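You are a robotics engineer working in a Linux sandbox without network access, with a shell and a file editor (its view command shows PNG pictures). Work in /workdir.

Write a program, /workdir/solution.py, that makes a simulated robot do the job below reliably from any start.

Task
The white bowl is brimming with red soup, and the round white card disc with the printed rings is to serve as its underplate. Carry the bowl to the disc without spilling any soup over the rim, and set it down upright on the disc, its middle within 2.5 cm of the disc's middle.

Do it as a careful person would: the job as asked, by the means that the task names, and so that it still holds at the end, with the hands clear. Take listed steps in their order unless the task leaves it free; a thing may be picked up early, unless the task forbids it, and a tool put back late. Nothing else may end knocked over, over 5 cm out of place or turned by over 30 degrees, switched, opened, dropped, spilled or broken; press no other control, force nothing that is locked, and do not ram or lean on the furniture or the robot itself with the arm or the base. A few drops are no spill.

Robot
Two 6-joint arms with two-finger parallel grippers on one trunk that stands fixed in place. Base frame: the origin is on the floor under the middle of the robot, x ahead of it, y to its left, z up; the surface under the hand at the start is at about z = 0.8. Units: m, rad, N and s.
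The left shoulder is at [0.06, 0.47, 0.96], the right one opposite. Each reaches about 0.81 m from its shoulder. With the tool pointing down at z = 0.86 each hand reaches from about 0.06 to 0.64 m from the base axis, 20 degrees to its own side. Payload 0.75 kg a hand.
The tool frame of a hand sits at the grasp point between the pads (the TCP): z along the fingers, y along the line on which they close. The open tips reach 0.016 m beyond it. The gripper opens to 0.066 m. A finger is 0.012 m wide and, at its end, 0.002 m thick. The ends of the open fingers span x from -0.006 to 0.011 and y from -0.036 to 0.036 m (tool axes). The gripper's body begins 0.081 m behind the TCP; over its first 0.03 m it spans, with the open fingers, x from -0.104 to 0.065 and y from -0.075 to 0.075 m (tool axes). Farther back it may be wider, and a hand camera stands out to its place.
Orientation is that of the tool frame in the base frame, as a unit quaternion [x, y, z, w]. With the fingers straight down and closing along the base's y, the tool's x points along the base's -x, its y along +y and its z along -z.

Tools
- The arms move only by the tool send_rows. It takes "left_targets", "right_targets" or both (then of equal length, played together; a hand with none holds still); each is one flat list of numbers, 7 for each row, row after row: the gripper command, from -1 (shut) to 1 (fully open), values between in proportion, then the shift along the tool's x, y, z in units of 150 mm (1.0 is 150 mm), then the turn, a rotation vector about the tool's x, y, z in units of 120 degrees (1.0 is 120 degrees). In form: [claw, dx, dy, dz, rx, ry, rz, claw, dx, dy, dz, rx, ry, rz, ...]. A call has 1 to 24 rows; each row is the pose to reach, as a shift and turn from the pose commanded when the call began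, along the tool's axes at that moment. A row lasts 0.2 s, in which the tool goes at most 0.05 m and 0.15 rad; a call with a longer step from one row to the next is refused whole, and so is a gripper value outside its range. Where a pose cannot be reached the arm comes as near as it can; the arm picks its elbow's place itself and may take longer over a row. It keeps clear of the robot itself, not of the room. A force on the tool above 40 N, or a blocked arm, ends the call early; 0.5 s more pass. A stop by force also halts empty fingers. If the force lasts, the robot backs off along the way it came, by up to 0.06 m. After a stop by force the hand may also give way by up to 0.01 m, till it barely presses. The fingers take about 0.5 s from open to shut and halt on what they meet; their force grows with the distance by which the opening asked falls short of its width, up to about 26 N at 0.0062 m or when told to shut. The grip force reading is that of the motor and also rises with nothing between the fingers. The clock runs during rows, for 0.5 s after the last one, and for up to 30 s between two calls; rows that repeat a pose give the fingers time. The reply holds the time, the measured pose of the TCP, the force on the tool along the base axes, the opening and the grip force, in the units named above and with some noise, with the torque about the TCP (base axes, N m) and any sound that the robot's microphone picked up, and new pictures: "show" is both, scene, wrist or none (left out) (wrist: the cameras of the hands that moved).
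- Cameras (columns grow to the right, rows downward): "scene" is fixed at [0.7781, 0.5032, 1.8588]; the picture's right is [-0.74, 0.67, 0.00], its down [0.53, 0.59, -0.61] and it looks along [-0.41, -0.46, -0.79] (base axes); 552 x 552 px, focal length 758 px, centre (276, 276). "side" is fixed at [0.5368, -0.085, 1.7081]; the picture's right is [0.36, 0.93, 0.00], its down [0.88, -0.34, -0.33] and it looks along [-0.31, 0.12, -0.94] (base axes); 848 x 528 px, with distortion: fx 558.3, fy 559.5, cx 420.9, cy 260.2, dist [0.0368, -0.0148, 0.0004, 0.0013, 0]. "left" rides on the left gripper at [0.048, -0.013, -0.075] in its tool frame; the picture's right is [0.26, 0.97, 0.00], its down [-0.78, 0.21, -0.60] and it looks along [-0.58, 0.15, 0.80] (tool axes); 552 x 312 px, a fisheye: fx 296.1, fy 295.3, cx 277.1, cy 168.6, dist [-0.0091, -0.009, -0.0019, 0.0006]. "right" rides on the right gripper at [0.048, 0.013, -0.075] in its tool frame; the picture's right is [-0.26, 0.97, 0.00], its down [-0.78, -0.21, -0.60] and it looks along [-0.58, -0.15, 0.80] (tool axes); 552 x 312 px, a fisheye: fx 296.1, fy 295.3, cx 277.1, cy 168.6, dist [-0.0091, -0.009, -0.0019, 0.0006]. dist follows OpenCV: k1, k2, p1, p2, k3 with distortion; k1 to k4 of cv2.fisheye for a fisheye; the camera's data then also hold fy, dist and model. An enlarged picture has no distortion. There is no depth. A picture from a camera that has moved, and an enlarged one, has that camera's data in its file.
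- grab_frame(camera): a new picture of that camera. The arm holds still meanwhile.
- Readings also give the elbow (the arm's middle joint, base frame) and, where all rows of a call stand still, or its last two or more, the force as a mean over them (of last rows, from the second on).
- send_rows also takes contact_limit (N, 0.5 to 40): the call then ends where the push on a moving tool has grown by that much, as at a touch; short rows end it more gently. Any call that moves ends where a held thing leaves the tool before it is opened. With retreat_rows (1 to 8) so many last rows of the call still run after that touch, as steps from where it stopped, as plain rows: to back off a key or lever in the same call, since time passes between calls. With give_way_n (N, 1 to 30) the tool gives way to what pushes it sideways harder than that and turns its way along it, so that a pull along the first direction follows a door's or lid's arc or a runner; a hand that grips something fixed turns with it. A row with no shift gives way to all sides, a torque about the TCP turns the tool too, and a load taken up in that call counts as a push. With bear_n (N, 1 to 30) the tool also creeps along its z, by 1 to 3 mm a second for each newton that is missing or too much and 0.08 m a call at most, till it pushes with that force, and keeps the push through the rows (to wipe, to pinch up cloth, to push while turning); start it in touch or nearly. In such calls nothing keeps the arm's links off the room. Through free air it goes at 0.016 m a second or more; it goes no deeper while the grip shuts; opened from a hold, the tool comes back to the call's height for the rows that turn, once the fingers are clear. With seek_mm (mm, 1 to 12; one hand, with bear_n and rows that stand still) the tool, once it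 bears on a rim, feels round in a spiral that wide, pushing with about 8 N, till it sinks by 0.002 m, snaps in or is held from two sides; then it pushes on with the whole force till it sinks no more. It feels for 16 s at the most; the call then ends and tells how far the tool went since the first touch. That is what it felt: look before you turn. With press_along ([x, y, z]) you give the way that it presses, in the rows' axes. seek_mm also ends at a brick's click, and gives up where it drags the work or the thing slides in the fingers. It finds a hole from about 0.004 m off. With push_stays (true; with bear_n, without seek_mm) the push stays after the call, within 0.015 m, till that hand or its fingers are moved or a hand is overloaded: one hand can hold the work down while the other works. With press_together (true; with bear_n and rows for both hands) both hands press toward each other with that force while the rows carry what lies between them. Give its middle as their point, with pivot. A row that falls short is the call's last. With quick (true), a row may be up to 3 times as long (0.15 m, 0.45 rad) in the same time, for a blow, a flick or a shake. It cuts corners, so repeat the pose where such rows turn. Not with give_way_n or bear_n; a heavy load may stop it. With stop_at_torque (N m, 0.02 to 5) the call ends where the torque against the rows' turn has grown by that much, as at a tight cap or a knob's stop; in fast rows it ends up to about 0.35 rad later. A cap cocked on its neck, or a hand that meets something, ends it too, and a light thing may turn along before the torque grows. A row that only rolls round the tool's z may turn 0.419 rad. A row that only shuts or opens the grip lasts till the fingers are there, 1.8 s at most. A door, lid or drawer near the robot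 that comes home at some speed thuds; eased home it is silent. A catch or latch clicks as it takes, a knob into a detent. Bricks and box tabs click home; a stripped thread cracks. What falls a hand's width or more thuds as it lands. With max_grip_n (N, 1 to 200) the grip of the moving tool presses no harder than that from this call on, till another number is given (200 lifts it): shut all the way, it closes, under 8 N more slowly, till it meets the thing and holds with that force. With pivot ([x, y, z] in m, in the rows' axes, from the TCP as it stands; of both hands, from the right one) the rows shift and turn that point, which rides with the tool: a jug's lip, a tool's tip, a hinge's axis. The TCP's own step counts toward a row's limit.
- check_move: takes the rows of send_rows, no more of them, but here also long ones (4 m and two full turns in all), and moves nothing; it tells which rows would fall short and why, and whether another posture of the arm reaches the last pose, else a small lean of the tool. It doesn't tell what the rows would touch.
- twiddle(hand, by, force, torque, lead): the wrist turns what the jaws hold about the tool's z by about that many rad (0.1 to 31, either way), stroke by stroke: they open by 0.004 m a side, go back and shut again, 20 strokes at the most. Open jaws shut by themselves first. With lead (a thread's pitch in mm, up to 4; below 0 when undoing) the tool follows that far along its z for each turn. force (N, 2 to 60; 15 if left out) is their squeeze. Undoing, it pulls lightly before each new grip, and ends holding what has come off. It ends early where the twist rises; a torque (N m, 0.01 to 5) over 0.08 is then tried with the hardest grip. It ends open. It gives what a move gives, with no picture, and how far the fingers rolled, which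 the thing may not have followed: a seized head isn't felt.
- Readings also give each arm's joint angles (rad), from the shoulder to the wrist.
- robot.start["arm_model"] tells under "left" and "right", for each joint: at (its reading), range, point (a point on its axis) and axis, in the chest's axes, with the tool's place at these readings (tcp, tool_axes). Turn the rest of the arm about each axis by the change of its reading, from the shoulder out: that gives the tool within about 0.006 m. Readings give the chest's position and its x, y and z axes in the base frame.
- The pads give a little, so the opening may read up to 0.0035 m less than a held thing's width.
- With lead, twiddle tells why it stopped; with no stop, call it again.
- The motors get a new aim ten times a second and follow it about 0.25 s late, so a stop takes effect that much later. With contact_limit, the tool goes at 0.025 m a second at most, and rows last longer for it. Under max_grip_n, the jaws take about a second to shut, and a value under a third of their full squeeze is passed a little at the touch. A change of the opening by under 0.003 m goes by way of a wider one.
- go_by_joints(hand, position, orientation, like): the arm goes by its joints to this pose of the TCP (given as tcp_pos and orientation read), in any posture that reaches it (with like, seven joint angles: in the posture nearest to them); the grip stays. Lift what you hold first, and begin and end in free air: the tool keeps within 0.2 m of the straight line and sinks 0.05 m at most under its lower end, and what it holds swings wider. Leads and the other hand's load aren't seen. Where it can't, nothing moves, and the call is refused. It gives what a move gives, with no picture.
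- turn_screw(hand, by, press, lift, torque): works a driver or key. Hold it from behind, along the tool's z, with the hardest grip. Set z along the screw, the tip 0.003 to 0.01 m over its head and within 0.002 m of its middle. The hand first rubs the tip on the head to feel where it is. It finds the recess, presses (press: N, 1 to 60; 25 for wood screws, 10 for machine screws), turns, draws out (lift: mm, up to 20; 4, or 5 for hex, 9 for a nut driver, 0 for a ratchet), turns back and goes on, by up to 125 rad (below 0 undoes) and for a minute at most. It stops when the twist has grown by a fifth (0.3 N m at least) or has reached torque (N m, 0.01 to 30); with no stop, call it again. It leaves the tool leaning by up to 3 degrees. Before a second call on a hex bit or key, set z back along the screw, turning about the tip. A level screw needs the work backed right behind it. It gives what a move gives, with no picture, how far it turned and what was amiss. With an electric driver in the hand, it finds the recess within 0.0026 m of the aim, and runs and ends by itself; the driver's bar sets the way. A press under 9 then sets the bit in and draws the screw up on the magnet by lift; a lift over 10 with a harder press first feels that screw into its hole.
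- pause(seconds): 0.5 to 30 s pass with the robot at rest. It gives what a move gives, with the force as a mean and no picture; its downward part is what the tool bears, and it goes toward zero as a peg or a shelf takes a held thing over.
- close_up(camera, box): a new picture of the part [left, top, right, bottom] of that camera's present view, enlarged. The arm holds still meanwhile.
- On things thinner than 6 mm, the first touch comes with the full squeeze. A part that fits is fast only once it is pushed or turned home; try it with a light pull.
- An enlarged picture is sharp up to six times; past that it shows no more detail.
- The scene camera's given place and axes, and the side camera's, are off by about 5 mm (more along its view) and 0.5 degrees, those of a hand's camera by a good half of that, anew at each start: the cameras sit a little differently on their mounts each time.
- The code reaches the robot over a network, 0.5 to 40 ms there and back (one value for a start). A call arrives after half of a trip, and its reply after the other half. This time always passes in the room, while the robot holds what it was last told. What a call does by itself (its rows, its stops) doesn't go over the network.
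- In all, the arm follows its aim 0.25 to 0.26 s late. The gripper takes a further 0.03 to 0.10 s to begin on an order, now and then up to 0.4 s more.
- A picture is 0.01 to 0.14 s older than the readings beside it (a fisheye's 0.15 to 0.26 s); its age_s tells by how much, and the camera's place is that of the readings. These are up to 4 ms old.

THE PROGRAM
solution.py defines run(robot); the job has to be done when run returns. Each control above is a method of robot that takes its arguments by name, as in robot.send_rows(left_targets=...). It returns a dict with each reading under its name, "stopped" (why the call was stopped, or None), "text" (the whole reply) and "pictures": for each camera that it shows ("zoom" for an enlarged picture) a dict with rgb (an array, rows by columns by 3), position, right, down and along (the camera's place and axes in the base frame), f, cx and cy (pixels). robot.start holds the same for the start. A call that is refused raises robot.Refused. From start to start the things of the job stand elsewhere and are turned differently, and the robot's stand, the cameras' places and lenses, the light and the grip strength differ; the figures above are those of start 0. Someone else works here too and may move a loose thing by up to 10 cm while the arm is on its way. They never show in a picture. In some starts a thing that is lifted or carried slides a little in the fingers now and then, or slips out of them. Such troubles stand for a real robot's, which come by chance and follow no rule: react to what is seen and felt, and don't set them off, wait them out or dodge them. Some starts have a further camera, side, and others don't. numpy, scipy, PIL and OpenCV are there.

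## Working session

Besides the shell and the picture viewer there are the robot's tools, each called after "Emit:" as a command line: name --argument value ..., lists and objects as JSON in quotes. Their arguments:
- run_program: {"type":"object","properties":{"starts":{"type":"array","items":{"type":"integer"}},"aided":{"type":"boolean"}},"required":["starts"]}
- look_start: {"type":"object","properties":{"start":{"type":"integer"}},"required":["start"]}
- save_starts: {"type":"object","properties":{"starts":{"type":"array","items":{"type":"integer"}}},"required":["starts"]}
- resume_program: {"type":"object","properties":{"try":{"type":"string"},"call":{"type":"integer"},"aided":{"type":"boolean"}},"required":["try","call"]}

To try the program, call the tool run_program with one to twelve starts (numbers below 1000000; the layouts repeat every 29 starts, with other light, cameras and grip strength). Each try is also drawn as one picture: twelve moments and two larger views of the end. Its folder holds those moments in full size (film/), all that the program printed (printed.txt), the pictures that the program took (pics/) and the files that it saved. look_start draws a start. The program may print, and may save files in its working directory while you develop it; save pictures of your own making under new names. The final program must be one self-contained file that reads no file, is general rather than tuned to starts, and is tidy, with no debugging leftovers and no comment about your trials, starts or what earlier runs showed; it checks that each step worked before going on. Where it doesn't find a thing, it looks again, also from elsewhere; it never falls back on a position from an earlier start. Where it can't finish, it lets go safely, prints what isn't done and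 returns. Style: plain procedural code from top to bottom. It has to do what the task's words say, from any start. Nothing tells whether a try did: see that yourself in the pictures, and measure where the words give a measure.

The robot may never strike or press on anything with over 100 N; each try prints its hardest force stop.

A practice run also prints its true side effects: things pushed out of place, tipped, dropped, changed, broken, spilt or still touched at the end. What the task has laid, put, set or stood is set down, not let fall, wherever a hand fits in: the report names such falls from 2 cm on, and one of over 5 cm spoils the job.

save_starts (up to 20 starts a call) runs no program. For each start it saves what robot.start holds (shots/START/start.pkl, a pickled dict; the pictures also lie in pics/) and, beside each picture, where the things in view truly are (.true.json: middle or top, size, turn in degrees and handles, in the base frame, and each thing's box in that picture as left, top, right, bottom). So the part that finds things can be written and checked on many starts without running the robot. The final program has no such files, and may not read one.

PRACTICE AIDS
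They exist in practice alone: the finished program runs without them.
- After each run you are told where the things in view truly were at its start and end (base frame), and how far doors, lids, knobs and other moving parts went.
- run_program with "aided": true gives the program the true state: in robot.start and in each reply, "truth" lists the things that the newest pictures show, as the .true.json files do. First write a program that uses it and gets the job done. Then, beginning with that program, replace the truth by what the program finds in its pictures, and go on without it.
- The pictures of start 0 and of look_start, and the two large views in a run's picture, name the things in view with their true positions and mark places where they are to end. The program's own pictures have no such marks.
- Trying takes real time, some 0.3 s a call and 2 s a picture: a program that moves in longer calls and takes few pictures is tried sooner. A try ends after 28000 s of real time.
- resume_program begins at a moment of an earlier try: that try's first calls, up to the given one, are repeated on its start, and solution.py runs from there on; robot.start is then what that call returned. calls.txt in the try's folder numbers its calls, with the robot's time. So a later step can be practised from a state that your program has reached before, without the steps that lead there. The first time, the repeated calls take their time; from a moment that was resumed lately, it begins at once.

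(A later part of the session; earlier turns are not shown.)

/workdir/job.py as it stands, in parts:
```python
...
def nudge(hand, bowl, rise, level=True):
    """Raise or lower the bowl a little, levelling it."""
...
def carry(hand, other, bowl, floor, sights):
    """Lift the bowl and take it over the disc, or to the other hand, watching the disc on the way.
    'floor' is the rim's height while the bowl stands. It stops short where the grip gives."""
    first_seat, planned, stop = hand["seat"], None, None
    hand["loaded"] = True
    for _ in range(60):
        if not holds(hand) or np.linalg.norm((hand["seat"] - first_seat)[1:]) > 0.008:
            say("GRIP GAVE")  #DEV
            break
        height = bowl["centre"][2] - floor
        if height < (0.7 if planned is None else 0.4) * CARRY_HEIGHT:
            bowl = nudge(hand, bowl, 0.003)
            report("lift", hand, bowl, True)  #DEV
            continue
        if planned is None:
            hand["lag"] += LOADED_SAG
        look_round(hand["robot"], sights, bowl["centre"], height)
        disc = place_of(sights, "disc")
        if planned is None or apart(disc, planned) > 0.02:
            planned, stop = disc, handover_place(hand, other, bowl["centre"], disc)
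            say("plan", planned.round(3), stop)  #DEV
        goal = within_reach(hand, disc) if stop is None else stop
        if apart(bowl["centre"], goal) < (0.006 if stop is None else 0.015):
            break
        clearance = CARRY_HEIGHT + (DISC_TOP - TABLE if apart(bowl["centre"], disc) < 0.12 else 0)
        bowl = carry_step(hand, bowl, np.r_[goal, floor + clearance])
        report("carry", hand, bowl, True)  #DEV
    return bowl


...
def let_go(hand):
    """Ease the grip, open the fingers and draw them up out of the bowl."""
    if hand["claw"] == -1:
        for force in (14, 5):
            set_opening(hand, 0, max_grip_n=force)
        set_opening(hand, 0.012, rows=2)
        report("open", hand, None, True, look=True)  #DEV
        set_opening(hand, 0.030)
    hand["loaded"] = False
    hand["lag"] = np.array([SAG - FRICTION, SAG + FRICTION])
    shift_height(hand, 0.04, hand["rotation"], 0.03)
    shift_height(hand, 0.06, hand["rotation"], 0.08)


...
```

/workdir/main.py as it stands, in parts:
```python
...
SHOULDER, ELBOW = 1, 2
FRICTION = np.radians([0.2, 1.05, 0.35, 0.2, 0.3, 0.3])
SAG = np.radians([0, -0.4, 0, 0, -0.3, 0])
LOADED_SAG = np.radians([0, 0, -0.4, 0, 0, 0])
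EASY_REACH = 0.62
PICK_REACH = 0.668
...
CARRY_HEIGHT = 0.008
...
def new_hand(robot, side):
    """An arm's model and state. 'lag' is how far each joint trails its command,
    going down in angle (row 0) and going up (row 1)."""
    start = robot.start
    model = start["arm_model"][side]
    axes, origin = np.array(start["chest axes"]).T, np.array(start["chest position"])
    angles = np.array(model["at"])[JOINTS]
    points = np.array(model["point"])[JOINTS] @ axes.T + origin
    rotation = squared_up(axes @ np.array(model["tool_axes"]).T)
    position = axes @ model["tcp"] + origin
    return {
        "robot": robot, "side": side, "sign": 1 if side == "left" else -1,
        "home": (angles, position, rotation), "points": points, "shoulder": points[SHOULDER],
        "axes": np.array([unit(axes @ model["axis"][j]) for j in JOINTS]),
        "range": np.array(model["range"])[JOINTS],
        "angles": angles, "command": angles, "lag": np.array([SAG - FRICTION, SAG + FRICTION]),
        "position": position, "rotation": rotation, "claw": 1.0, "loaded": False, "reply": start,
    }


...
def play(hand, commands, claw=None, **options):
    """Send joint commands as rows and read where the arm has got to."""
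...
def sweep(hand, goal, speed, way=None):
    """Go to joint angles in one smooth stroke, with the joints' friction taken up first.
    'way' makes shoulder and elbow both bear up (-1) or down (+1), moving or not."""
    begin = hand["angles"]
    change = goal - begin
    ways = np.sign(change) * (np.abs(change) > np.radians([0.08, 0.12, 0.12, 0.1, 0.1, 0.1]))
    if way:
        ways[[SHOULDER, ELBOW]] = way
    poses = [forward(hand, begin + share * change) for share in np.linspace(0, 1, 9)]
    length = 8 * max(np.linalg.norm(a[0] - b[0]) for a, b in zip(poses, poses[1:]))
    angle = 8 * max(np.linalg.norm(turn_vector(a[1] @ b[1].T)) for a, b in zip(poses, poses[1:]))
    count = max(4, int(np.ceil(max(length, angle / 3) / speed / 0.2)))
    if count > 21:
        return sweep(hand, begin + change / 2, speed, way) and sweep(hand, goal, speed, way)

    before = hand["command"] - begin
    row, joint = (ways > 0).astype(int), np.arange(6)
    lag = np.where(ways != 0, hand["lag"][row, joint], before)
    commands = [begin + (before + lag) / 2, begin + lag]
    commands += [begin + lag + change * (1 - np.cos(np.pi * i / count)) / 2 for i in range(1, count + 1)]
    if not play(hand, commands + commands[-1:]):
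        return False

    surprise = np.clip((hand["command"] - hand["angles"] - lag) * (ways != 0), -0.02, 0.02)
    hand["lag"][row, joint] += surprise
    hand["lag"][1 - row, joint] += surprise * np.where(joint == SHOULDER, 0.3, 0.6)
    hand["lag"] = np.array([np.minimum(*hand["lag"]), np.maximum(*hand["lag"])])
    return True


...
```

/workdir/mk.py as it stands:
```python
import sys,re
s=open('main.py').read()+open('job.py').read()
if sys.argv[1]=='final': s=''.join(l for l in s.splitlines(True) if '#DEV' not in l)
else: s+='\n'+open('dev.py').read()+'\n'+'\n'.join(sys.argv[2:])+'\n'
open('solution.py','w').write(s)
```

```bash
cd /workdir && grep -v '^look\|^standing' runs/027_start37/log.txt | cut -c1-178 | sed -n 5,62p; python3 an1.py 027
```

```text
touch r t25 z842.7 el101 lag [-0.4 -0.3 0. ] F6 op7.2/20 | [ 450 -157 826] 1 -85.0
laid r t30 z839.8 el109 lag [-2. 0.6 -0.4] F15 op5.6/1 | [ 451 -156 826] 0 -89.0
held r t37 z839.9 el109 lag [-1.8 0.2 0.2] F10 op4.1/33 | n 37 46 tilt [ 0.3 -0. ] c [-4.5 56.3 6.5] [ 0.1 15.9] at [ 464 -170 849] | [ 452 -158 826] 0 -93.0
lift r t40 z840.5 el109 lag [-2.3 -0.4 0.4] F12 op4.0/32 | n 38 48 tilt [0.3 0.2] c [-4.7 56.5 6.9] [-0. 15.9] at [ 464 -171 849] | [ 452 -159 826] 0 -93.0
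lift r t42 z841.4 el109 lag [-2.6 -0.3 0.3] F13 op4.0/33 | n 38 46 tilt [0.1 0.7] c [-5.2 56.4 7. ] [-0.1 16.3] at [ 464 -172 850] | [ 451 -160 826] 1 -93.0
lift r t45 z842.1 el109 lag [-2.9 -0.2 -0.4] F16 op4.0/33 | n 38 47 tilt [-0.1 0.7] c [-5.5 56.3 7.5] [-0.4 16.4] at [ 464 -172 850] | [ 452 -160 827] 1 -94.0
lift r t48 z844.2 el109 lag [-3. -0.3 -0.2] F14 op4.0/33 | n 38 46 tilt [-0.2 0.4] c [-5.4 56.4 7.8] [-0.4 16.5] at [ 466 -172 852] | [ 454 -159 829] 1 -94.0
lift r t51 z846.1 el109 lag [-3.1 -0.3 -0.1] F14 op4.0/33 | n 38 47 tilt [-0.3 0.8] c [-5.5 56.2 7.6] [-0.5 16.6] at [ 465 -173 854] | [ 453 -160 831] 1 -94.0
lift r t54 z850.8 el109 lag [-2.8 -0.4 -0.1] F17 op4.0/33 | n 40 46 tilt [ 0.3 -0.1] c [-5. 56.1 8. ] [-0.3 16.7] at [ 468 -173 859] | [ 457 -160 836] 0 -95.0
plan [0.516 0.06 0.8 ] [ 0.42 -0.03]
carry r t58 z848.2 el106 lag [-0.7 -0.9 -0. ] F8 op3.7/33 | n 37 45 tilt [ 0.3 -1.1] c [-6.5 55.6 15.5] [-0.7 16.6] at [ 457 -139 849] | [ 447 -124 826] 0 -99.0
GRIP GAVE
lower r t61 z847.6 el106 lag [-0.5 -0.1 0.5] F2 op3.4/33 | n 37 48 tilt [ 0.3 -1.7] c [-5.9 55.9 15.3] [ 0.2 15.7] at [ 456 -138 848] | [ 445 -125 826] 1 -99.0
lower r t64 z847.6 el106 lag [-0. -0.1 -0.2] F11 op3.4/33 | n 37 47 tilt [ 0.4 -1.5] c [-6. 55.9 16. ] [ 0.2 15.7] at [ 456 -138 848] | [ 445 -125 826] 1 -99.0
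open r t68 z844.2 el106 lag [-0.5 -0.1 -0.1] F9 op16.0/0 | [ 446 -124 826] 0 -99.0
SURVEY [ 0.458 -0.139 0.849] [0.516 0.06 0.8 ] miss 207.4
h100 r t82 z931.1 el104 lag [-0.2 -0.1 0.1] F7 op65.8/0 | n 56 62 tilt [ 0. -0.1] c [ 19. 59.9 101.2] [-6.1 14.5] at [ 452 -129 849] | [ 446 -124 826] 0 -99.0
h45 r t85 z885.1 el105 lag [-0.3 0.2 -0.5] F6 op65.8/0 | n 56 57 tilt [ 0.2 -0.2] c [ 6.7 56. 54.1] [-0.6 15.5] at [ 456 -132 849] | [ 446 -124 826] 0 -99.0
down r t91 z842.9 el96 lag [-0.3 -0.5 0.3] F15 op31.9/0 | n 58 52 tilt [ 0. -0.] c [-0.7 53.1 0.1] [0.9 7.3] at [ 455 -133 850] | [ 446 -124 826] 0 -99.0
down r t93 z842.1 el95 lag [-0.6 -0.4 0.2] F4 op31.9/0 | n 56 50 tilt [ 0.1 -0.1] c [ 1.2 53.6 -0.7] [0.4 6.6] at [ 456 -134 849] | [ 446 -124 826] 0 -99.0
touch r t96 z842.1 el95 lag [-0.6 -0.4 0.3] F7 op6.3/11 | [ 446 -123 826] 0 -99.0
STOPPED stopped in row 20 (right hand): the held thing left the tool; the commanded pose is now the measured one
laid r t102 z839.9 el104 lag [-1.6 0.2 -0.3] F18 op5.1/2 | [ 445 -121 826] 1 -100.0
refits [(23, 46), (24, 46), (24, 46)]
held r t110 z839.9 el105 lag [-1.4 -0.1 -0.3] F11 op4.3/33 | n 24 46 tilt [ 1.4 -1.7] c [ 2.1 56.1 4.6] [ 1.1 14.5] at [ 455 -133 851] | [ 442 -121 828] 1 -98.0
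lift r t114 z842.1 el105 lag [-1.9 -0.4 -0.2] F9 op4.3/33 | n 39 45 tilt [-0.3 0.1] c [ 2. 55.8 4.7] [ 1.2 14.4] at [ 445 -132 851] | [ 432 -121 828] 2 -97.0
lift r t117 z845.8 el105 lag [-2. -0.4 0.2] F13 op4.3/33 | n 38 45 tilt [-0.1 -0.4] c [ 2.4 56. 4.2] [ 1.3 14.4] at [ 446 -131 856] | [ 433 -121 832] 1 -97.0
plan [0.515 0.064 0.8 ] [ 0.42 -0.03]
carry r t122 z853.7 el101 lag [ 0.3 -0.8 -0. ] F15 op4.2/33 | n 37 44 tilt [ 0. -1.9] c [ 2.8 56.4 4.6] [ 1.4 14.3] at [439 -98 864] | [428 -85 842] 1 -105.0
carry r t126 z848.3 el94 lag [ 0.1 -0.5 -0.1] F16 op4.2/33 | n 37 38 tilt [-0. -0.3] c [ 2.2 55.9 4.2] [ 1.1 14.3] at [430 -64 857] | [418 -51 835] 1 -103.0
carry r t130 z848.3 el89 lag [ 0.3 -0.9 0.1] F17 op4.2/33 | n 38 31 tilt [ 0.2 -0.1] c [ 2.1 55.5 4.2] [ 1.1 14.3] at [419 -31 857] | [407 -19 835] 1 -100.0
lower r t134 z844.6 el89 lag [ 0.3 -0.4 -0. ] F3 op4.2/33 | n 38 34 tilt [ 0.1 -0.5] c [ 2.3 56.2 4.4] [ 0.9 14.3] at [420 -29 854] | [407 -18 832] 1 -100.0
lower r t136 z840.1 el89 lag [ 0.1 -0.4 0.1] F10 op4.2/33 | n 40 32 tilt [0.1 0. ] c [ 2.2 55.9 4.3] [ 1.1 14.4] at [418 -30 849] | [406 -17 827] 1 -100.0
lower r t139 z839.7 el89 lag [ 0.3 -0.2 -0.5] F9 op4.2/33 | n 40 33 tilt [-0. -0.1] c [ 2.3 55.8 4.3] [ 1.1 14.2] at [418 -29 848] | [406 -17 826] 1 -100.0
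lower r t142 z838.6 el89 lag [ 0.6 -0.2 -0.5] F13 op4.1/33 | n 40 31 tilt [-0.3 0. ] c [ 3.7 56. 3. ] [ 1.6 14.3] at [418 -27 849] | [407 -16 826] 1 -99.0
open r t146 z838.6 el89 lag [ 0.5 -0.1 -0.1] F7 op11.3/0 | [408 -15 826] 0 -100.0
SURVEY [ 0.42 -0.03 0.849] [0.516 0.062 0.8 ] miss 132.5
h100 l t162 z939.7 el77 lag [ 0.8 -0.5 -0.1] F13 op66.3/0 | n 72 64 tilt [0.1 0. ] c [ -0.9 -37.8 102.5] [ -1.2 -15.8] at [407 -18 852] | [408 -15 826] 0 -100.0
h45 l t165 z890.3 el82 lag [ 0.8 0.4 -0.4] F6 op66.3/0 | n 59 53 tilt [ 0.3 -0. ] c [ -5.8 -52.5 55.7] [ 0.6 -15.6] at [409 -16 851] | [408 -15 826] 0 -100.0
down l t169 z843.7 el71 lag [ 0.6 -0.3 0.1] F21 op31.8/0 | n 52 40 tilt [ 0.1 -0.1] c [ 4.8 -54.4 -0.5] [-0.4 -6.4] at [410 -15 851] | [408 -15 826] 0 -100.0
touch l t172 z844.5 el70 lag [ 0.4 0.3 -0.2] F7 op6.0/4 | [409 -16 826] 0 -96.0
STOPPED stopped in row 17 (left hand): the held thing left the tool; the commanded pose is now the measured one
laid l t178 z840.4 el82 lag [-1.8 0.9 -0.9] F18 op4.2/4 | [410 -15 826] 0 -95.0
held l t184 z841.5 el82 lag [-1.6 0.9 -0.8] F6 op3.6/33 | n 32 40 tilt [ 0.2 -0.6] c [ 1.4 -55.8 5.5] [ -0.2 -15.8] at [414 -15 852] | [410 -15 826] 1 -95.0
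lift l t187 z844.4 el81 lag [-2. 0.5 -1.3] F9 op3.6/33 | n 32 39 tilt [ 0.1 -1.2] c [ 0.6 -55.9 6.1] [ -0.6 -16.5] at [416 -16 854] | [412 -16 828] 1 -94.0
lift l t190 z846.1 el81 lag [-2.1 0.6 -1.3] F9 op3.6/33 | n 32 38 tilt [-0.1 -0.4] c [ 0.7 -55.3 6. ] [ -0.6 -16.7] at [417 -19 857] | [413 -20 831] 1 -94.0
plan [0.511 0.07 0.801] None
carry l t194 z841.2 el82 lag [-2.7 0.7 -0.9] F23 op3.6/33 | n 32 37 tilt [-0.2 -0.6] c [ 0.5 -55.6 5.8] [ -0.6 -16.8] at [439 3 852] | [435 2 826] 1 -88.0
lift l t197 z843.7 el82 lag [-2.9 0.3 -1. ] F14 op3.6/33 | n 33 38 tilt [-0. -0.3] c [ 0.6 -55.6 5.9] [ -0.5 -16.8] at [441 3 855] | [437 1 829] 0 -88.0
refits [(3, 18), (23, 27), (29, 29)]
carry l t202 z856.0 el83 lag [-2.1 0.5 -0.7] F14 op3.6/34 | n 29 29 tilt [0.6 0.6] c [ -0.2 -53.2 12.8] [ -2.1 -17.5] at [462 26 860] | [460 21 832] 0 -85.0
carry l t206 z852.3 el84 lag [-2.6 0.5 -0.6] F21 op3.6/33 | n 31 33 tilt [ 0.2 -0.1] c [ 0.6 -54.3 14.5] [ -1.2 -16.8] at [484 53 854] | [480 50 828] 1 -81.0
GRIP GAVE
lower l t209 z851.0 el84 lag [ 0.3 0.5 -0.9] F8 op3.6/34 | n 32 34 tilt [0.1 0.8] c [ 1.5 -55.4 15.1] [ -0.2 -16.3] at [486 52 853] | [482 50 827] 0 -81.0
lower l t212 z850.6 el84 lag [ 0.5 0.6 -0.6] F11 op3.6/34 | n 31 33 tilt [0.3 0.8] c [ 2.3 -55.6 14.7] [ 0.2 -15.6] at [485 52 852] | [482 50 827] 0 -81.0
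lower l t215 z850.6 el84 lag [ 0.8 0.6 -0.9] F10 op3.6/33 | n 31 34 tilt [0.3 1. ] c [ 1.9 -55.5 15.4] [ 0.5 -15.8] at [486 51 852] | [483 50 827] 0 -81.0
open l t217 z848.1 el84 lag [ 0.5 0.7 -0.8] F6 op11.7/0 | [483 49 827] 0 -81.0
SURVEY [0.484 0.058 0.851] [0.505 0.082 0.802] miss 32.2
start11 r first e [-0.5 -2.4 -0.1] h 6.8 ch [ 3.1 -4.3  1. ] el135 sh [-2.1 -0.1] ->-0.2 elb [0.3 1. ] ->-0.1
start11 l first e [-2.4 -1.4  0.1] h 6.7 ch [-1.5  3.4 -2.2] el90 sh [-2.7  0. ] ->-2.9 elb [-0.6  0.4] ->0.2
start12 l first e [-0.8 -2.6 -0.2] h 7.3 ch [ 0.5 -0.5  0.1] el94 sh [-2.5 -0.1] ->-0.1 elb [-0.1  0.8] ->-0.5
start14 l first e [-1.3 -3.1  0.1] h 6.3 ch [-2.2  4.  -2.4] el62 sh [-3.  -0.2] ->-3.1 elb [0.1 0.8] ->0.3
start19 r first e [ 0.4 -2.8  0.3] h 8.4 ch [ 5.4 -7.2  0.9] el130 sh [-1.7  0.5] ->0.5 elb [-0.2  0.6] ->-0.7
start26 r first e [-1.7 -1.9 -0.2] h 6.9 ch [ 5.  -6.7  1.8] el131 sh [-1.3  0.8] ->0.6 elb [-0.4  0.3] ->-0.7
start26 l first e [-1.8 -2.2 -0.8] h 5.8 ch [-2.8  4.8 -2. ] el101 sh [-2.1  0.1] ->-2.3 elb [-0.1  0.7] ->0.4
start37 r first e [ 7.6 -2.5 -0.5] h 14.9 ch [ 1.1 -3.7  0.3] el101 sh [-2.  -0.5] ->0.3 elb [-0.4  0.2] ->-0.8
start37 l first e [-6.9 -3.7  0.7] h 1.0 ch [-0.2  1.4 -1. ] el82 sh [-2.1  0.3] ->-2.7 elb [0.5 1.2] ->0.7
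start37 l first e [-1.6 -3.  -0.3] h 7.3 ch [-1.3  1.9 -0.7] el84 sh [-2.7 -0.1] ->-2.9 elb [0.5 1.3] ->0.8
first 10 mean [-0.9 -2.6 -0.1  7.2] sd [3.4 0.6 0.4 3.2] h range 1.0 14.9
new down 6 mean [ 1.  -2.  -0.4  9. ] sd [3.1 0.9 0.6 2.8] h range 6.8 14.9
rest 37 mean [-0.2 -0.2  0.   8.4] sd [2.3 2.1 0.7 1.7] h range 2.9 11.0
```

```bash
cd /workdir && python3 - <<'E'
s=open('main.py').read()
s=s.replace("""FRICTION = np.radians([0.2, 1.05, 0.35, 0.2, 0.3, 0.3])
SAG = np.radians([0, -0.4, 0, 0, -0.3, 0])
LOADED_SAG = np.radians([0, 0, -0.4, 0, 0, 0])
""","""LAG = np.radians([[-0.2, -1.45, -0.35, -0.2, -0.6, -0.3],    # a joint trails its command by this
                  [0.2, 0.65, 0.35, 0.2, 0.0, 0.3]])         # as its angle falls, and as it grows
LOADED_LAG = np.radians([0, 0, -0.4, 0, 0, 0])
""")
s=s.replace('''    """An arm's model and state. 'lag' is how far each joint trails its command,
    going down in angle (row 0) and going up (row 1)."""''','''    """An arm's model and state."""''')
s=s.replace('"lag": np.array([SAG - FRICTION, SAG + FRICTION]),','"lag": LAG.copy(),')
s=s.replace("""    if not play(hand, commands + commands[-1:]):
        return False
""","""    if not play(hand, commands + commands[-1:]):
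        hand["lag"] = hand["lag"] if hand["loaded"] else LAG.copy()
        return False
""")
open('main.py','w').write(s)
s=open('job.py').read()
s=s.replace('hand["lag"] = np.array([SAG - FRICTION, SAG + FRICTION])','hand["lag"] = LAG.copy()')
s=s.replace('LOADED_SAG','LOADED_LAG')
s=s.replace("first_seat, planned, stop = hand[\"seat\"], None, None","first_seat, planned, stop, bearing_load = hand[\"seat\"], None, None, False")
s=s.replace("""        if height < (0.7 if planned is None else 0.4) * CARRY_HEIGHT:
            bowl = nudge(hand, bowl, 0.003)
""","""        if height < (0.7 if planned is None else 0.4) * CARRY_HEIGHT or not bearing_load:
            shoulder = hand["angles"][SHOULDER]
            bowl = nudge(hand, bowl, 0.003)
            bearing_load = shoulder - hand["angles"][SHOULDER] > 0.001 or height > CARRY_HEIGHT
""")
open('job.py','w').write(s)
E
grep -n "FRICTION\|SAG" main.py job.py
cat > emu.py <<'E'

# ---- emulation of troubles that have not come up (dev only)
_run, _find_bowl, _find_disc, _straddle, _squeeze, _carry_step = run, find_bowl, find_disc, straddle, squeeze, carry_step
ST = {'bowl': np.zeros(3), 'disc': np.zeros(3), 'steps': 0, 'until': None}
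def find_bowl(p, *a):
    s, x = _find_bowl(p, *a); return s, x + ST['bowl']
def find_disc(p, rim=None):
    s, x = _find_disc(p, None if rim is None else rim - ST['bowl']); return s, x + ST['disc']
def straddle(hand, place):
    ST['bowl'] = np.zeros(3)
    if ST['until'] == 0: ST['disc'] = np.zeros(3)
    return _straddle(hand, place)
def carry_step(*a):
    ST['steps'] += 1
    if ST['until'] and ST['steps'] >= ST['until']: ST['disc'] = np.zeros(3)
    return _carry_step(*a)
def run(robot):
    rng = np.random.default_rng(int(abs(robot.start['left_tcp_pos'][0] * 1e4 + robot.start['right_tcp_pos'][1] * 3e4)))
    def off(lo, hi):
        a = rng.uniform(0, 6.283); return rng.uniform(lo, hi) * np.array([np.cos(a), np.sin(a), 0])
    ST['bowl'] = off(.025, .10)
    ST['disc'] = off(.04, .10); ST['disc'][0] = -abs(ST['disc'][0]); ST['until'] = int(rng.integers(0, 3))
    noside = rng.random() < .6
    if noside: robot.start['pictures'].pop('side')
    print('EMU', ST['bowl'].round(3), ST['disc'].round(3), ST['until'], 'noside', noside)
    _run(robot)
E
python3 mk.py dev && cat emu.py >> solution.py && python3 -c "import ast;ast.parse(open('solution.py').read())"
```

```text
(no output)
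```

Emit:
run_program --starts '[40,41,42,43,44,45,46,47]' --aided true

```text
start 40: the program ran to its end; ended at 103 s after 104 calls; force stops 0; side effects: none; picture: runs/028_start40/film.png
truly, at the start (base frame, m): bead bowl middle [0.369, -0.291, 0.826], turned -9.0 degrees; braiding disc middle [0.465, 0.094, 0.801], turned -115.0 degrees; gift box lid middle [0.545, 0.305, 0.824], turned -86.0 degrees; gift box middle [0.545, 0.305, 0.815], turned -86.0 degrees; dip dish middle [0.655, 0.25, 0.815], turned -90.0 degrees; crimp tube packet middle [0.703, -0.018, 0.804], turned -90.0 degrees; tweezers middle [0.712, 0.107, 0.803], turned -90.0 degrees; steel bench block middle [0.545, -0.52, 0.81], turned -85.0 degrees; tweezer leg middle [0.723, 0.109, 0.803], turned to -0.0 degrees (shut 0.0, open 8.0); head pin bag middle [0.731, 0.055, 0.803], turned -90.0 degrees; crimp bead packet middle [0.695, -0.096, 0.802], turned -90.0 degrees; drop earring middle [0.72, -0.071, 0.806], turned -90.0 degrees
truly, at the end (base frame, m): bead bowl middle [0.369, -0.291, 0.826], turned -9.0 degrees; braiding disc middle [0.465, 0.094, 0.801], turned -115.0 degrees; spray bottle trigger middle [0.342, 0.575, 1.025], turned to -0.0 degrees (shut 0.0, open 20.0); spray bottle middle [0.305, 0.575, 0.935], turned 180.0 degrees; sponge middle [0.415, 0.575, 0.816]; chasing hammer middle [0.273, -0.747, 0.812], turned 88.0 degrees; gift box lid middle [0.545, 0.305, 0.824], turned -86.0 degrees; measuring jug middle [0.335, 0.72, 0.872], turned 110.0 degrees; gift box middle [0.545, 0.305, 0.815], turned -86.0 degrees; order card middle [0.385, -0.685, 0.8], turned -87.0 degrees; copper wire reel middle [0.64, 0.335, 0.81], turned -90.0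 degrees
truly, parts that move: tweezer leg turns from 0 (shut) to 8 (open) degrees: -0 at the start, -0 to -0 on the way, -0 at the end; spray bottle trigger turns from 0 (shut) to 20 (open) degrees: -0 at the start, -0 to -0 on the way, -0 at the end
as refused: row 1 steps farther than a row can; nothing moved
A move was refused: row 1 steps farther than a row can; nothing moved
A move was refused: row 1 steps farther than a row can; nothing moved
A move was refused: row 1 steps farther than a row can; nothing moved
A move was refused: row 1 steps farther than a row can; nothing moved
A move was refused: row 1 steps farther than a row can; nothing moved
A move was refused: row 1 steps farther than a row can; nothing moved
A move was refused: row 1 steps farther than a row can; nothing moved
A move was refused: row 1 steps farther than a row can; nothing moved
A move was refused: row 1 steps farther than a row can; nothing moved
A move was refused: row 1 steps farther than a row can; nothing moved
A move was refused: row 1 steps farther than a row can; nothing moved
A move was refused: row 1 steps farther than a row can; nothing moved
A move was refused: row 1 steps farther than a row can; nothing moved
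A move was refused: row 1 steps farther than a row can; nothing moved
A move was refused: row 1 steps farther than a row can; nothing moved
A move was refused: row 1 steps farther than a row can; nothing moved
A move was refused: row 1 steps farther than a row can; nothing moved
A move was refused: row 1 steps farther than a row can; nothing moved
A move was refused: row 1 steps farther than a row can; nothing moved
A move was refused: row 1 steps farther than a row can; nothing moved
A move was refused: row 1 steps farther than a row can; nothing moved
A move was refused: row 1 steps farther than a row can; nothing moved
A move was refused: row 1 steps farther than a row can; nothing moved
A move was refused: row 1 steps farther than a row can; nothing moved
A move was refused: row 1 steps farther than a row can; nothing moved
A move was refused: row 1 steps farther than a row can; nothing moved
A move was refused: row 1 steps farther than a row can; nothing moved
A move was refused: row 1 steps farther than a row can; nothing moved
A move was refused: row 1 steps farther than a row can; nothing moved
A move was refused: row 1 steps farther than a row can; nothing moved
A move was refused: row 1 steps farther than a row can; nothing moved
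A move was refused: row 1 steps farther than a row can; nothing moved
A move was refused: row 1 steps farther than a row can; nothing moved
A move was refused: row 1 steps farther than a row can; nothing moved
Not done: the bowl stands 38.8 cm from the disc's middle.

start 41: the program ran to its end; ended at 198 s after 173 calls; force stops 0; side effects: none; picture: runs/028_start41/film.png
truly, at the start (base frame, m): bead bowl middle [0.38, 0.018, 0.826], turned -172.0 degrees; braiding disc middle [0.59, 0.157, 0.801], turned 36.0 degrees; gift box lid middle [0.545, 0.355, 0.824], turned -86.0 degrees; gift box middle [0.545, 0.355, 0.815], turned -86.0 degrees; crimp bead packet middle [0.695, -0.046, 0.802], turned -90.0 degrees; eye pin bag middle [0.717, -0.108, 0.801], turned -90.0 degrees
truly, at the end (base frame, m): bead bowl middle [0.593, 0.156, 0.827], turned -139.0 degrees; braiding disc middle [0.591, 0.157, 0.801], turned 36.0 degrees; spray bottle trigger middle [0.342, 0.625, 1.025], turned to -0.0 degrees (shut 0.0, open 20.0); spray bottle middle [0.305, 0.625, 0.935], turned 180.0 degrees; gift box lid middle [0.545, 0.355, 0.824], turned -86.0 degrees; sponge middle [0.415, 0.625, 0.816]; chasing hammer middle [0.273, -0.697, 0.812], turned 88.0 degrees; steel bench block middle [0.545, -0.47, 0.81], turned -85.0 degrees; gift box middle [0.545, 0.355, 0.815], turned -86.0 degrees; order card middle [0.385, -0.635, 0.8], turned -87.0 degrees; rubber stamp middle [0.54, -0.58, 0.839], turned -10.0 degrees; silver bangle middle [0.545, 0.53, 0.804], turned -90.0 degrees; measuring jug middle [0.335, 0.77, 0.872], turned 110.0 degrees; resin pendant middle [0.613, 0.473, 0.803], turned -30.0 degrees; copper blank middle [0.615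, -0.475, 0.801], turned -90.0 degrees; silver ring middle [0.615, 0.53, 0.803], turned -90.0 degrees
truly, parts that move: spray bottle trigger turns from 0 (shut) to 20 (open) degrees: -0 at the start, -0 to -0 on the way, -0 at the end; tweezer leg turns from 0 (shut) to 8 (open) degrees: -0 at the start, -0 to -0 on the way, -0 at the end; dark bracelet last link turns from 0 (shut) to 100 (open) degrees: -0 at the start, -0 to -0 on the way, -0 at the end; head pin bag zip turns from 0 (shut) to 80 (open) degrees: -0 at the start, -0 to -0 on the way, -0 at the end; amber bracelet first link turns from 0 (shut) to 100 (open) degrees: -0 at the start, -0 to -0 on the way, -0 at the end; amber bracelet second link turns from 0 (shut) to 100 (open) degrees: -0 at the start, -0 to -0 on the way, -0 at the end
EMU [ 0.026 -0.083  0.   ] [-0.063  0.039  0.   ] 1 noside False
The bowl stands on the disc, about 3 mm from its middle.

start 42: the program ran to its end; ended at 142 s after 105 calls; force stops 0; side effects: none; picture: runs/028_start42/film.png
truly, at the start (base frame, m): bead bowl middle [0.326, -0.038, 0.826], turned 26.0 degrees; braiding disc middle [0.48, 0.032, 0.801], turned -118.0 degrees; crimp bead packet middle [0.695, -0.046, 0.802], turned -90.0 degrees; gift box lid middle [0.545, 0.355, 0.824], turned -86.0 degrees; eye pin bag middle [0.717, -0.108, 0.801], turned -90.0 degrees
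truly, at the end (base frame, m): bead bowl middle [0.485, 0.031, 0.827], turned 43.0 degrees; braiding disc middle [0.481, 0.031, 0.801], turned -118.0 degrees; spray bottle trigger middle [0.342, 0.625, 1.025], turned to -0.0 degrees (shut 0.0, open 20.0); spray bottle middle [0.305, 0.625, 0.935], turned 180.0 degrees; gift box lid middle [0.545, 0.355, 0.824], turned -86.0 degrees; sponge middle [0.415, 0.625, 0.816]; steel bench block middle [0.545, -0.47, 0.81], turned -85.0 degrees; chasing hammer middle [0.273, -0.697, 0.812], turned 88.0 degrees; gift box middle [0.545, 0.355, 0.815], turned -86.0 degrees; order card middle [0.385, -0.635, 0.8], turned -87.0 degrees; rubber stamp middle [0.54, -0.58, 0.839], turned -10.0 degrees; silver bangle middle [0.545, 0.53, 0.804], turned -90.0 degrees; resin pendant middle [0.613, 0.473, 0.803], turned -30.0 degrees; copper blank middle [0.615, -0.475, 0.801], turned -90.0 degrees; measuring jug middle [0.335, 0.77, 0.872], turned 110.0 degrees; silver ring middle [0.615, 0.53, 0.803], turned -90.0 degrees
truly, parts that move: spray bottle trigger turns from 0 (shut) to 20 (open) degrees: -0 at the start, -0 to -0 on the way, -0 at the end; tweezer leg turns from 0 (shut) to 8 (open) degrees: -0 at the start, -0 to -0 on the way, -0 at the end; head pin bag zip turns from 0 (shut) to 80 (open) degrees: -0 at the start, -0 to -0 on the way, -0 at the end; dark bracelet last link turns from 0 (shut) to 100 (open) degrees: -0 at the start, -0 to -0 on the way, -0 at the end
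EMU [ 0.016 -0.093  0.   ] [-0.075  0.     0.   ] 1 noside True
The bowl stands on the disc, about 4 mm from its middle.

start 43: the program ran to its end; ended at 183 s after 172 calls; force stops 0; side effects: none; picture: runs/028_start43/film.png
truly, at the start (base frame, m): bead bowl middle [0.455, -0.067, 0.826], turned 11.0 degrees; braiding disc middle [0.571, 0.071, 0.801], turned 52.0 degrees; gift box lid middle [0.595, 0.355, 0.824], turned -86.0 degrees; gift box middle [0.595, 0.355, 0.815], turned -86.0 degrees; steel bench block middle [0.595, -0.47, 0.81], turned -85.0 degrees; crimp bead packet middle [0.745, -0.046, 0.802], turned -90.0 degrees; eye pin bag middle [0.767, -0.108, 0.801], turned -90.0 degrees; dip dish middle [0.705, 0.3, 0.815], turned -90.0 degrees
truly, at the end (base frame, m): bead bowl middle [0.575, 0.072, 0.827], turned 30.0 degrees; braiding disc middle [0.573, 0.07, 0.801], turned 52.0 degrees; spray bottle middle [0.355, 0.625, 0.935], turned 180.0 degrees; chasing hammer middle [0.323, -0.697, 0.812], turned 88.0 degrees; sponge middle [0.465, 0.625, 0.816]; order card middle [0.435, -0.635, 0.8], turned -87.0 degrees; gift box lid middle [0.595, 0.355, 0.824], turned -86.0 degrees; steel bench block middle [0.595, -0.47, 0.81], turned -85.0 degrees; gift box middle [0.595, 0.355, 0.815], turned -86.0 degrees; measuring jug middle [0.385, 0.77, 0.872], turned 110.0 degrees; silver bangle middle [0.595, 0.53, 0.804], turned -90.0 degrees
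truly, parts that move: spray bottle trigger turns from 0 (shut) to 20 (open) degrees: -0 at the start, -0 to -0 on the way, -0 at the end; dark bracelet last link turns from 0 (shut) to 100 (open) degrees: -0 at the start, -0 to -0 on the way, -0 at the end; green bag zip turns from 0 (shut) to 80 (open) degrees: -0 at the start, -0 to -0 on the way, -0 at the end; earring hook turns from 0 (shut) to 80 (open) degrees: 0 at the start, 0 to 0 on the way, 0 at the end; tweezer leg turns from 0 (shut) to 8 (open) degrees: -0 at the start, -0 to -0 on the way, -0 at the end
EMU [ 0.015 -0.062  0.   ] [-0.015  0.04   0.   ] 0 noside False
The bowl stands on the disc, about 3 mm from its middle.

start 44: the program ran to its end; ended at 202 s after 175 calls; force stops 0; side effects: none; picture: runs/028_start44/film.png
truly, at the start (base frame, m): bead bowl middle [0.366, -0.117, 0.826], turned 80.0 degrees; braiding disc middle [0.507, 0.1, 0.801], turned 82.0 degrees; gift box lid middle [0.545, 0.355, 0.824], turned -86.0 degrees; gift box middle [0.545, 0.355, 0.815], turned -86.0 degrees
truly, at the end (base frame, m): bead bowl middle [0.51, 0.096, 0.827], turned 104.0 degrees; braiding disc middle [0.509, 0.099, 0.801], turned 82.0 degrees; spray bottle middle [0.305, 0.625, 0.935], turned 180.0 degrees; gift box lid middle [0.545, 0.355, 0.824], turned -86.0 degrees; sponge middle [0.415, 0.625, 0.816]; chasing hammer middle [0.273, -0.697, 0.812], turned 88.0 degrees; steel bench block middle [0.545, -0.47, 0.81], turned -85.0 degrees; gift box middle [0.545, 0.355, 0.815], turned -86.0 degrees; order card middle [0.385, -0.635, 0.8], turned -87.0 degrees; rubber stamp middle [0.54, -0.58, 0.839], turned -10.0 degrees; silver bangle middle [0.545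, 0.53, 0.804], turned -90.0 degrees; measuring jug middle [0.335, 0.77, 0.872], turned 110.0 degrees; resin pendant middle [0.613, 0.473, 0.803], turned -30.0 degrees; copper blank middle [0.615, -0.475, 0.801], turned -90.0 degrees; silver ring middle [0.615, 0.53, 0.803], turned -90.0 degrees; copper wire reel middle [0.64, 0.385, 0.81], turned -90.0 degrees
truly, parts that move: spray bottle trigger turns from 0 (shut) to 20 (open) degrees: -0 at the start, -0 to -0 on the way, -0 at the end; tweezer leg turns from 0 (shut) to 8 (open) degrees: -0 at the start, -0 to -0 on the way, -0 at the end; eye pin bag zip turns from 0 (shut) to 80 (open) degrees: -0 at the start, -0 to -0 on the way, -0 at the end; dark bracelet last link turns from 0 (shut) to 100 (open) degrees: -0 at the start, -0 to -0 on the way, -0 at the end; head pin bag zip turns from 0 (shut) to 80 (open) degrees: -0 at the start, -0 to -0 on the way, -0 at the end
EMU [0.013 0.059 0.   ] [-0.035 -0.02   0.   ] 1 noside True
The bowl stands on the disc, about 3 mm from its middle.

start 45: the program ran to its end; ended at 123 s after 98 calls; force stops 0; side effects: none; picture: runs/028_start45/film.png
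truly, at the start (base frame, m): bead bowl middle [0.487, -0.023, 0.826], turned -26.0 degrees; braiding disc middle [0.542, 0.008, 0.801], turned -177.0 degrees; gift box lid middle [0.595, 0.305, 0.824], turned -86.0 degrees; spray bottle trigger middle [0.392, 0.575, 1.025], turned to -0.0 degrees (shut 0.0, open 20.0); gift box middle [0.595, 0.305, 0.815], turned -86.0 degrees; spray bottle middle [0.355, 0.575, 0.935], turned -180.0 degrees
truly, at the end (base frame, m): bead bowl middle [0.538, 0.005, 0.827], turned -20.0 degrees; braiding disc middle [0.543, 0.005, 0.801], turned -179.0 degrees; spray bottle trigger middle [0.392, 0.575, 1.025], turned to -0.0 degrees (shut 0.0, open 20.0); spray bottle middle [0.355, 0.575, 0.935], turned -180.0 degrees; sponge middle [0.465, 0.575, 0.816]; measuring jug middle [0.385, 0.72, 0.872], turned 110.0 degrees; chasing hammer middle [0.323, -0.747, 0.812], turned 88.0 degrees; gift box lid middle [0.595, 0.305, 0.824], turned -86.0 degrees; silver bangle middle [0.595, 0.48, 0.804], turned -90.0 degrees; steel bench block middle [0.595, -0.52, 0.81], turned -85.0 degrees; gift box middle [0.595, 0.305, 0.815], turned -86.0 degrees; order card middle [0.435, -0.685, 0.8], turned -87.0 degrees; resin pendant middle [0.663, 0.423, 0.803], turned -30.0 degrees
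truly, parts that move: spray bottle trigger turns from 0 (shut) to 20 (open) degrees: -0 at the start, -0 to -0 on the way, -0 at the end; tweezer leg turns from 0 (shut) to 8 (open) degrees: -0 at the start, -0 to -0 on the way, -0 at the end; head pin bag zip turns from 0 (shut) to 80 (open) degrees: -0 at the start, -0 to -0 on the way, -0 at the end; green bag zip turns from 0 (shut) to 80 (open) degrees: -0 at the start, -0 to -0 on the way, -0 at the end
EMU [ 0.008 -0.028  0.   ] [-0.014  0.043  0.   ] 1 noside True
The bowl stands on the disc, about 3 mm from its middle.

start 46: the program ran to its end; ended at 239 s after 199 calls; force stops 0; side effects: none; picture: runs/028_start46/film.png
truly, at the start (base frame, m): bead bowl middle [0.518, -0.089, 0.826], turned -76.0 degrees; braiding disc middle [0.629, 0.045, 0.801], turned -89.0 degrees; gift box lid middle [0.595, 0.305, 0.824], turned -86.0 degrees; gift box middle [0.595, 0.305, 0.815], turned -86.0 degrees; dip dish middle [0.705, 0.25, 0.815], turned -90.0 degrees
truly, at the end (base frame, m): bead bowl middle [0.625, 0.047, 0.827], turned -48.0 degrees; braiding disc middle [0.624, 0.048, 0.801], turned -88.0 degrees; spray bottle middle [0.355, 0.575, 0.935], turned -180.0 degrees; sponge middle [0.465, 0.575, 0.816]; measuring jug middle [0.385, 0.72, 0.872], turned 110.0 degrees; gift box lid middle [0.595, 0.305, 0.824], turned -86.0 degrees; silver bangle middle [0.595, 0.48, 0.804], turned -90.0 degrees; gift box middle [0.595, 0.305, 0.815], turned -86.0 degrees; chasing hammer middle [0.323, -0.747, 0.812], turned 88.0 degrees; steel bench block middle [0.595, -0.52, 0.81], turned -85.0 degrees; order card middle [0.435, -0.685, 0.8], turned -87.0 degrees; resin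 pendant middle [0.663, 0.423, 0.803], turned -30.0 degrees; rubber stamp middle [0.59, -0.63, 0.839], turned -10.0 degrees; silver ring middle [0.665, 0.48, 0.803], turned -90.0 degrees
truly, parts that move: dark bracelet fifth link turns from 0 (shut) to 100 (open) degrees: -0 at the start, -0 to -0 on the way, -0 at the end; dark bracelet fourth link turns from 0 (shut) to 100 (open) degrees: -0 at the start, -0 to -0 on the way, -0 at the end; dark bracelet seventh link turns from 0 (shut) to 100 (open) degrees: -0 at the start, -0 to -0 on the way, -0 at the end; eye pin bag zip turns from 0 (shut) to 80 (open) degrees: -0 at the start, -0 to -0 on the way, -0 at the end; dark bracelet last link turns from 0 (shut) to 100 (open) degrees: -0 at the start, -0 to -0 on the way, -0 at the end; earring hook turns from 0 (shut) to 80 (open) degrees: 0 at the start, 0 to 0 on the way, 0 at the end; dark bracelet tenth link turns from 0 (shut) to 100 (open) degrees: -0 at the start, -0 to -0 on the way, -0 at the end; tweezer leg turns from 0 (shut) to 8 (open) degrees: -0 at the start, -0 to -0 on the way, -0 at the end
EMU [-0.036 -0.063  0.   ] [-0.042 -0.07   0.   ] 1 noside True
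The bowl stands on the disc, about 7 mm from its middle.

start 47: the program ran to its end; ended at 199 s after 171 calls; force stops 0; side effects: none; picture: runs/028_start47/film.png
truly, at the start (base frame, m): bead bowl middle [0.362, 0.019, 0.826], turned 113.0 degrees; braiding disc middle [0.557, 0.131, 0.801], turned -76.0 degrees; gift box lid middle [0.595, 0.355, 0.824], turned -86.0 degrees; gift box middle [0.595, 0.355, 0.815], turned -86.0 degrees; spray bottle trigger middle [0.392, 0.625, 1.025], turned to -0.0 degrees (shut 0.0, open 20.0); spray bottle middle [0.355, 0.625, 0.935], turned 180.0 degrees
truly, at the end (base frame, m): bead bowl middle [0.562, 0.129, 0.827], turned 163.0 degrees; braiding disc middle [0.56, 0.129, 0.801], turned -76.0 degrees; spray bottle trigger middle [0.392, 0.625, 1.025], turned to -0.0 degrees (shut 0.0, open 20.0); spray bottle middle [0.355, 0.625, 0.935], turned 180.0 degrees; chasing hammer middle [0.323, -0.697, 0.812], turned 88.0 degrees; sponge middle [0.465, 0.625, 0.816]; order card middle [0.435, -0.635, 0.8], turned -87.0 degrees; gift box lid middle [0.595, 0.355, 0.824], turned -86.0 degrees; steel bench block middle [0.595, -0.47, 0.81], turned -85.0 degrees; gift box middle [0.595, 0.355, 0.815], turned -86.0 degrees; silver bangle middle [0.595, 0.53, 0.804], turned -90.0 degrees; rubber stamp middle [0.59, -0.58, 0.839], turned -10.0 degrees; measuring jug middle [0.385, 0.77, 0.872], turned 110.0 degrees
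truly, parts that move: spray bottle trigger turns from 0 (shut) to 20 (open) degrees: -0 at the start, -0 to -0 on the way, -0 at the end; tweezer leg turns from 0 (shut) to 8 (open) degrees: -0 at the start, -0 to -0 on the way, -0 at the end; head pin bag zip turns from 0 (shut) to 80 (open) degrees: -0 at the start, -0 to -0 on the way, -0 at the end; amber bracelet first link turns from 0 (shut) to 100 (open) degrees: -0 at the start, -0 to -0 on the way, -0 at the end
EMU [-0.065 -0.065  0.   ] [-0.009 -0.053  0.   ] 0 noside False
The bowl stands on the disc, about 5 mm from its middle.
```

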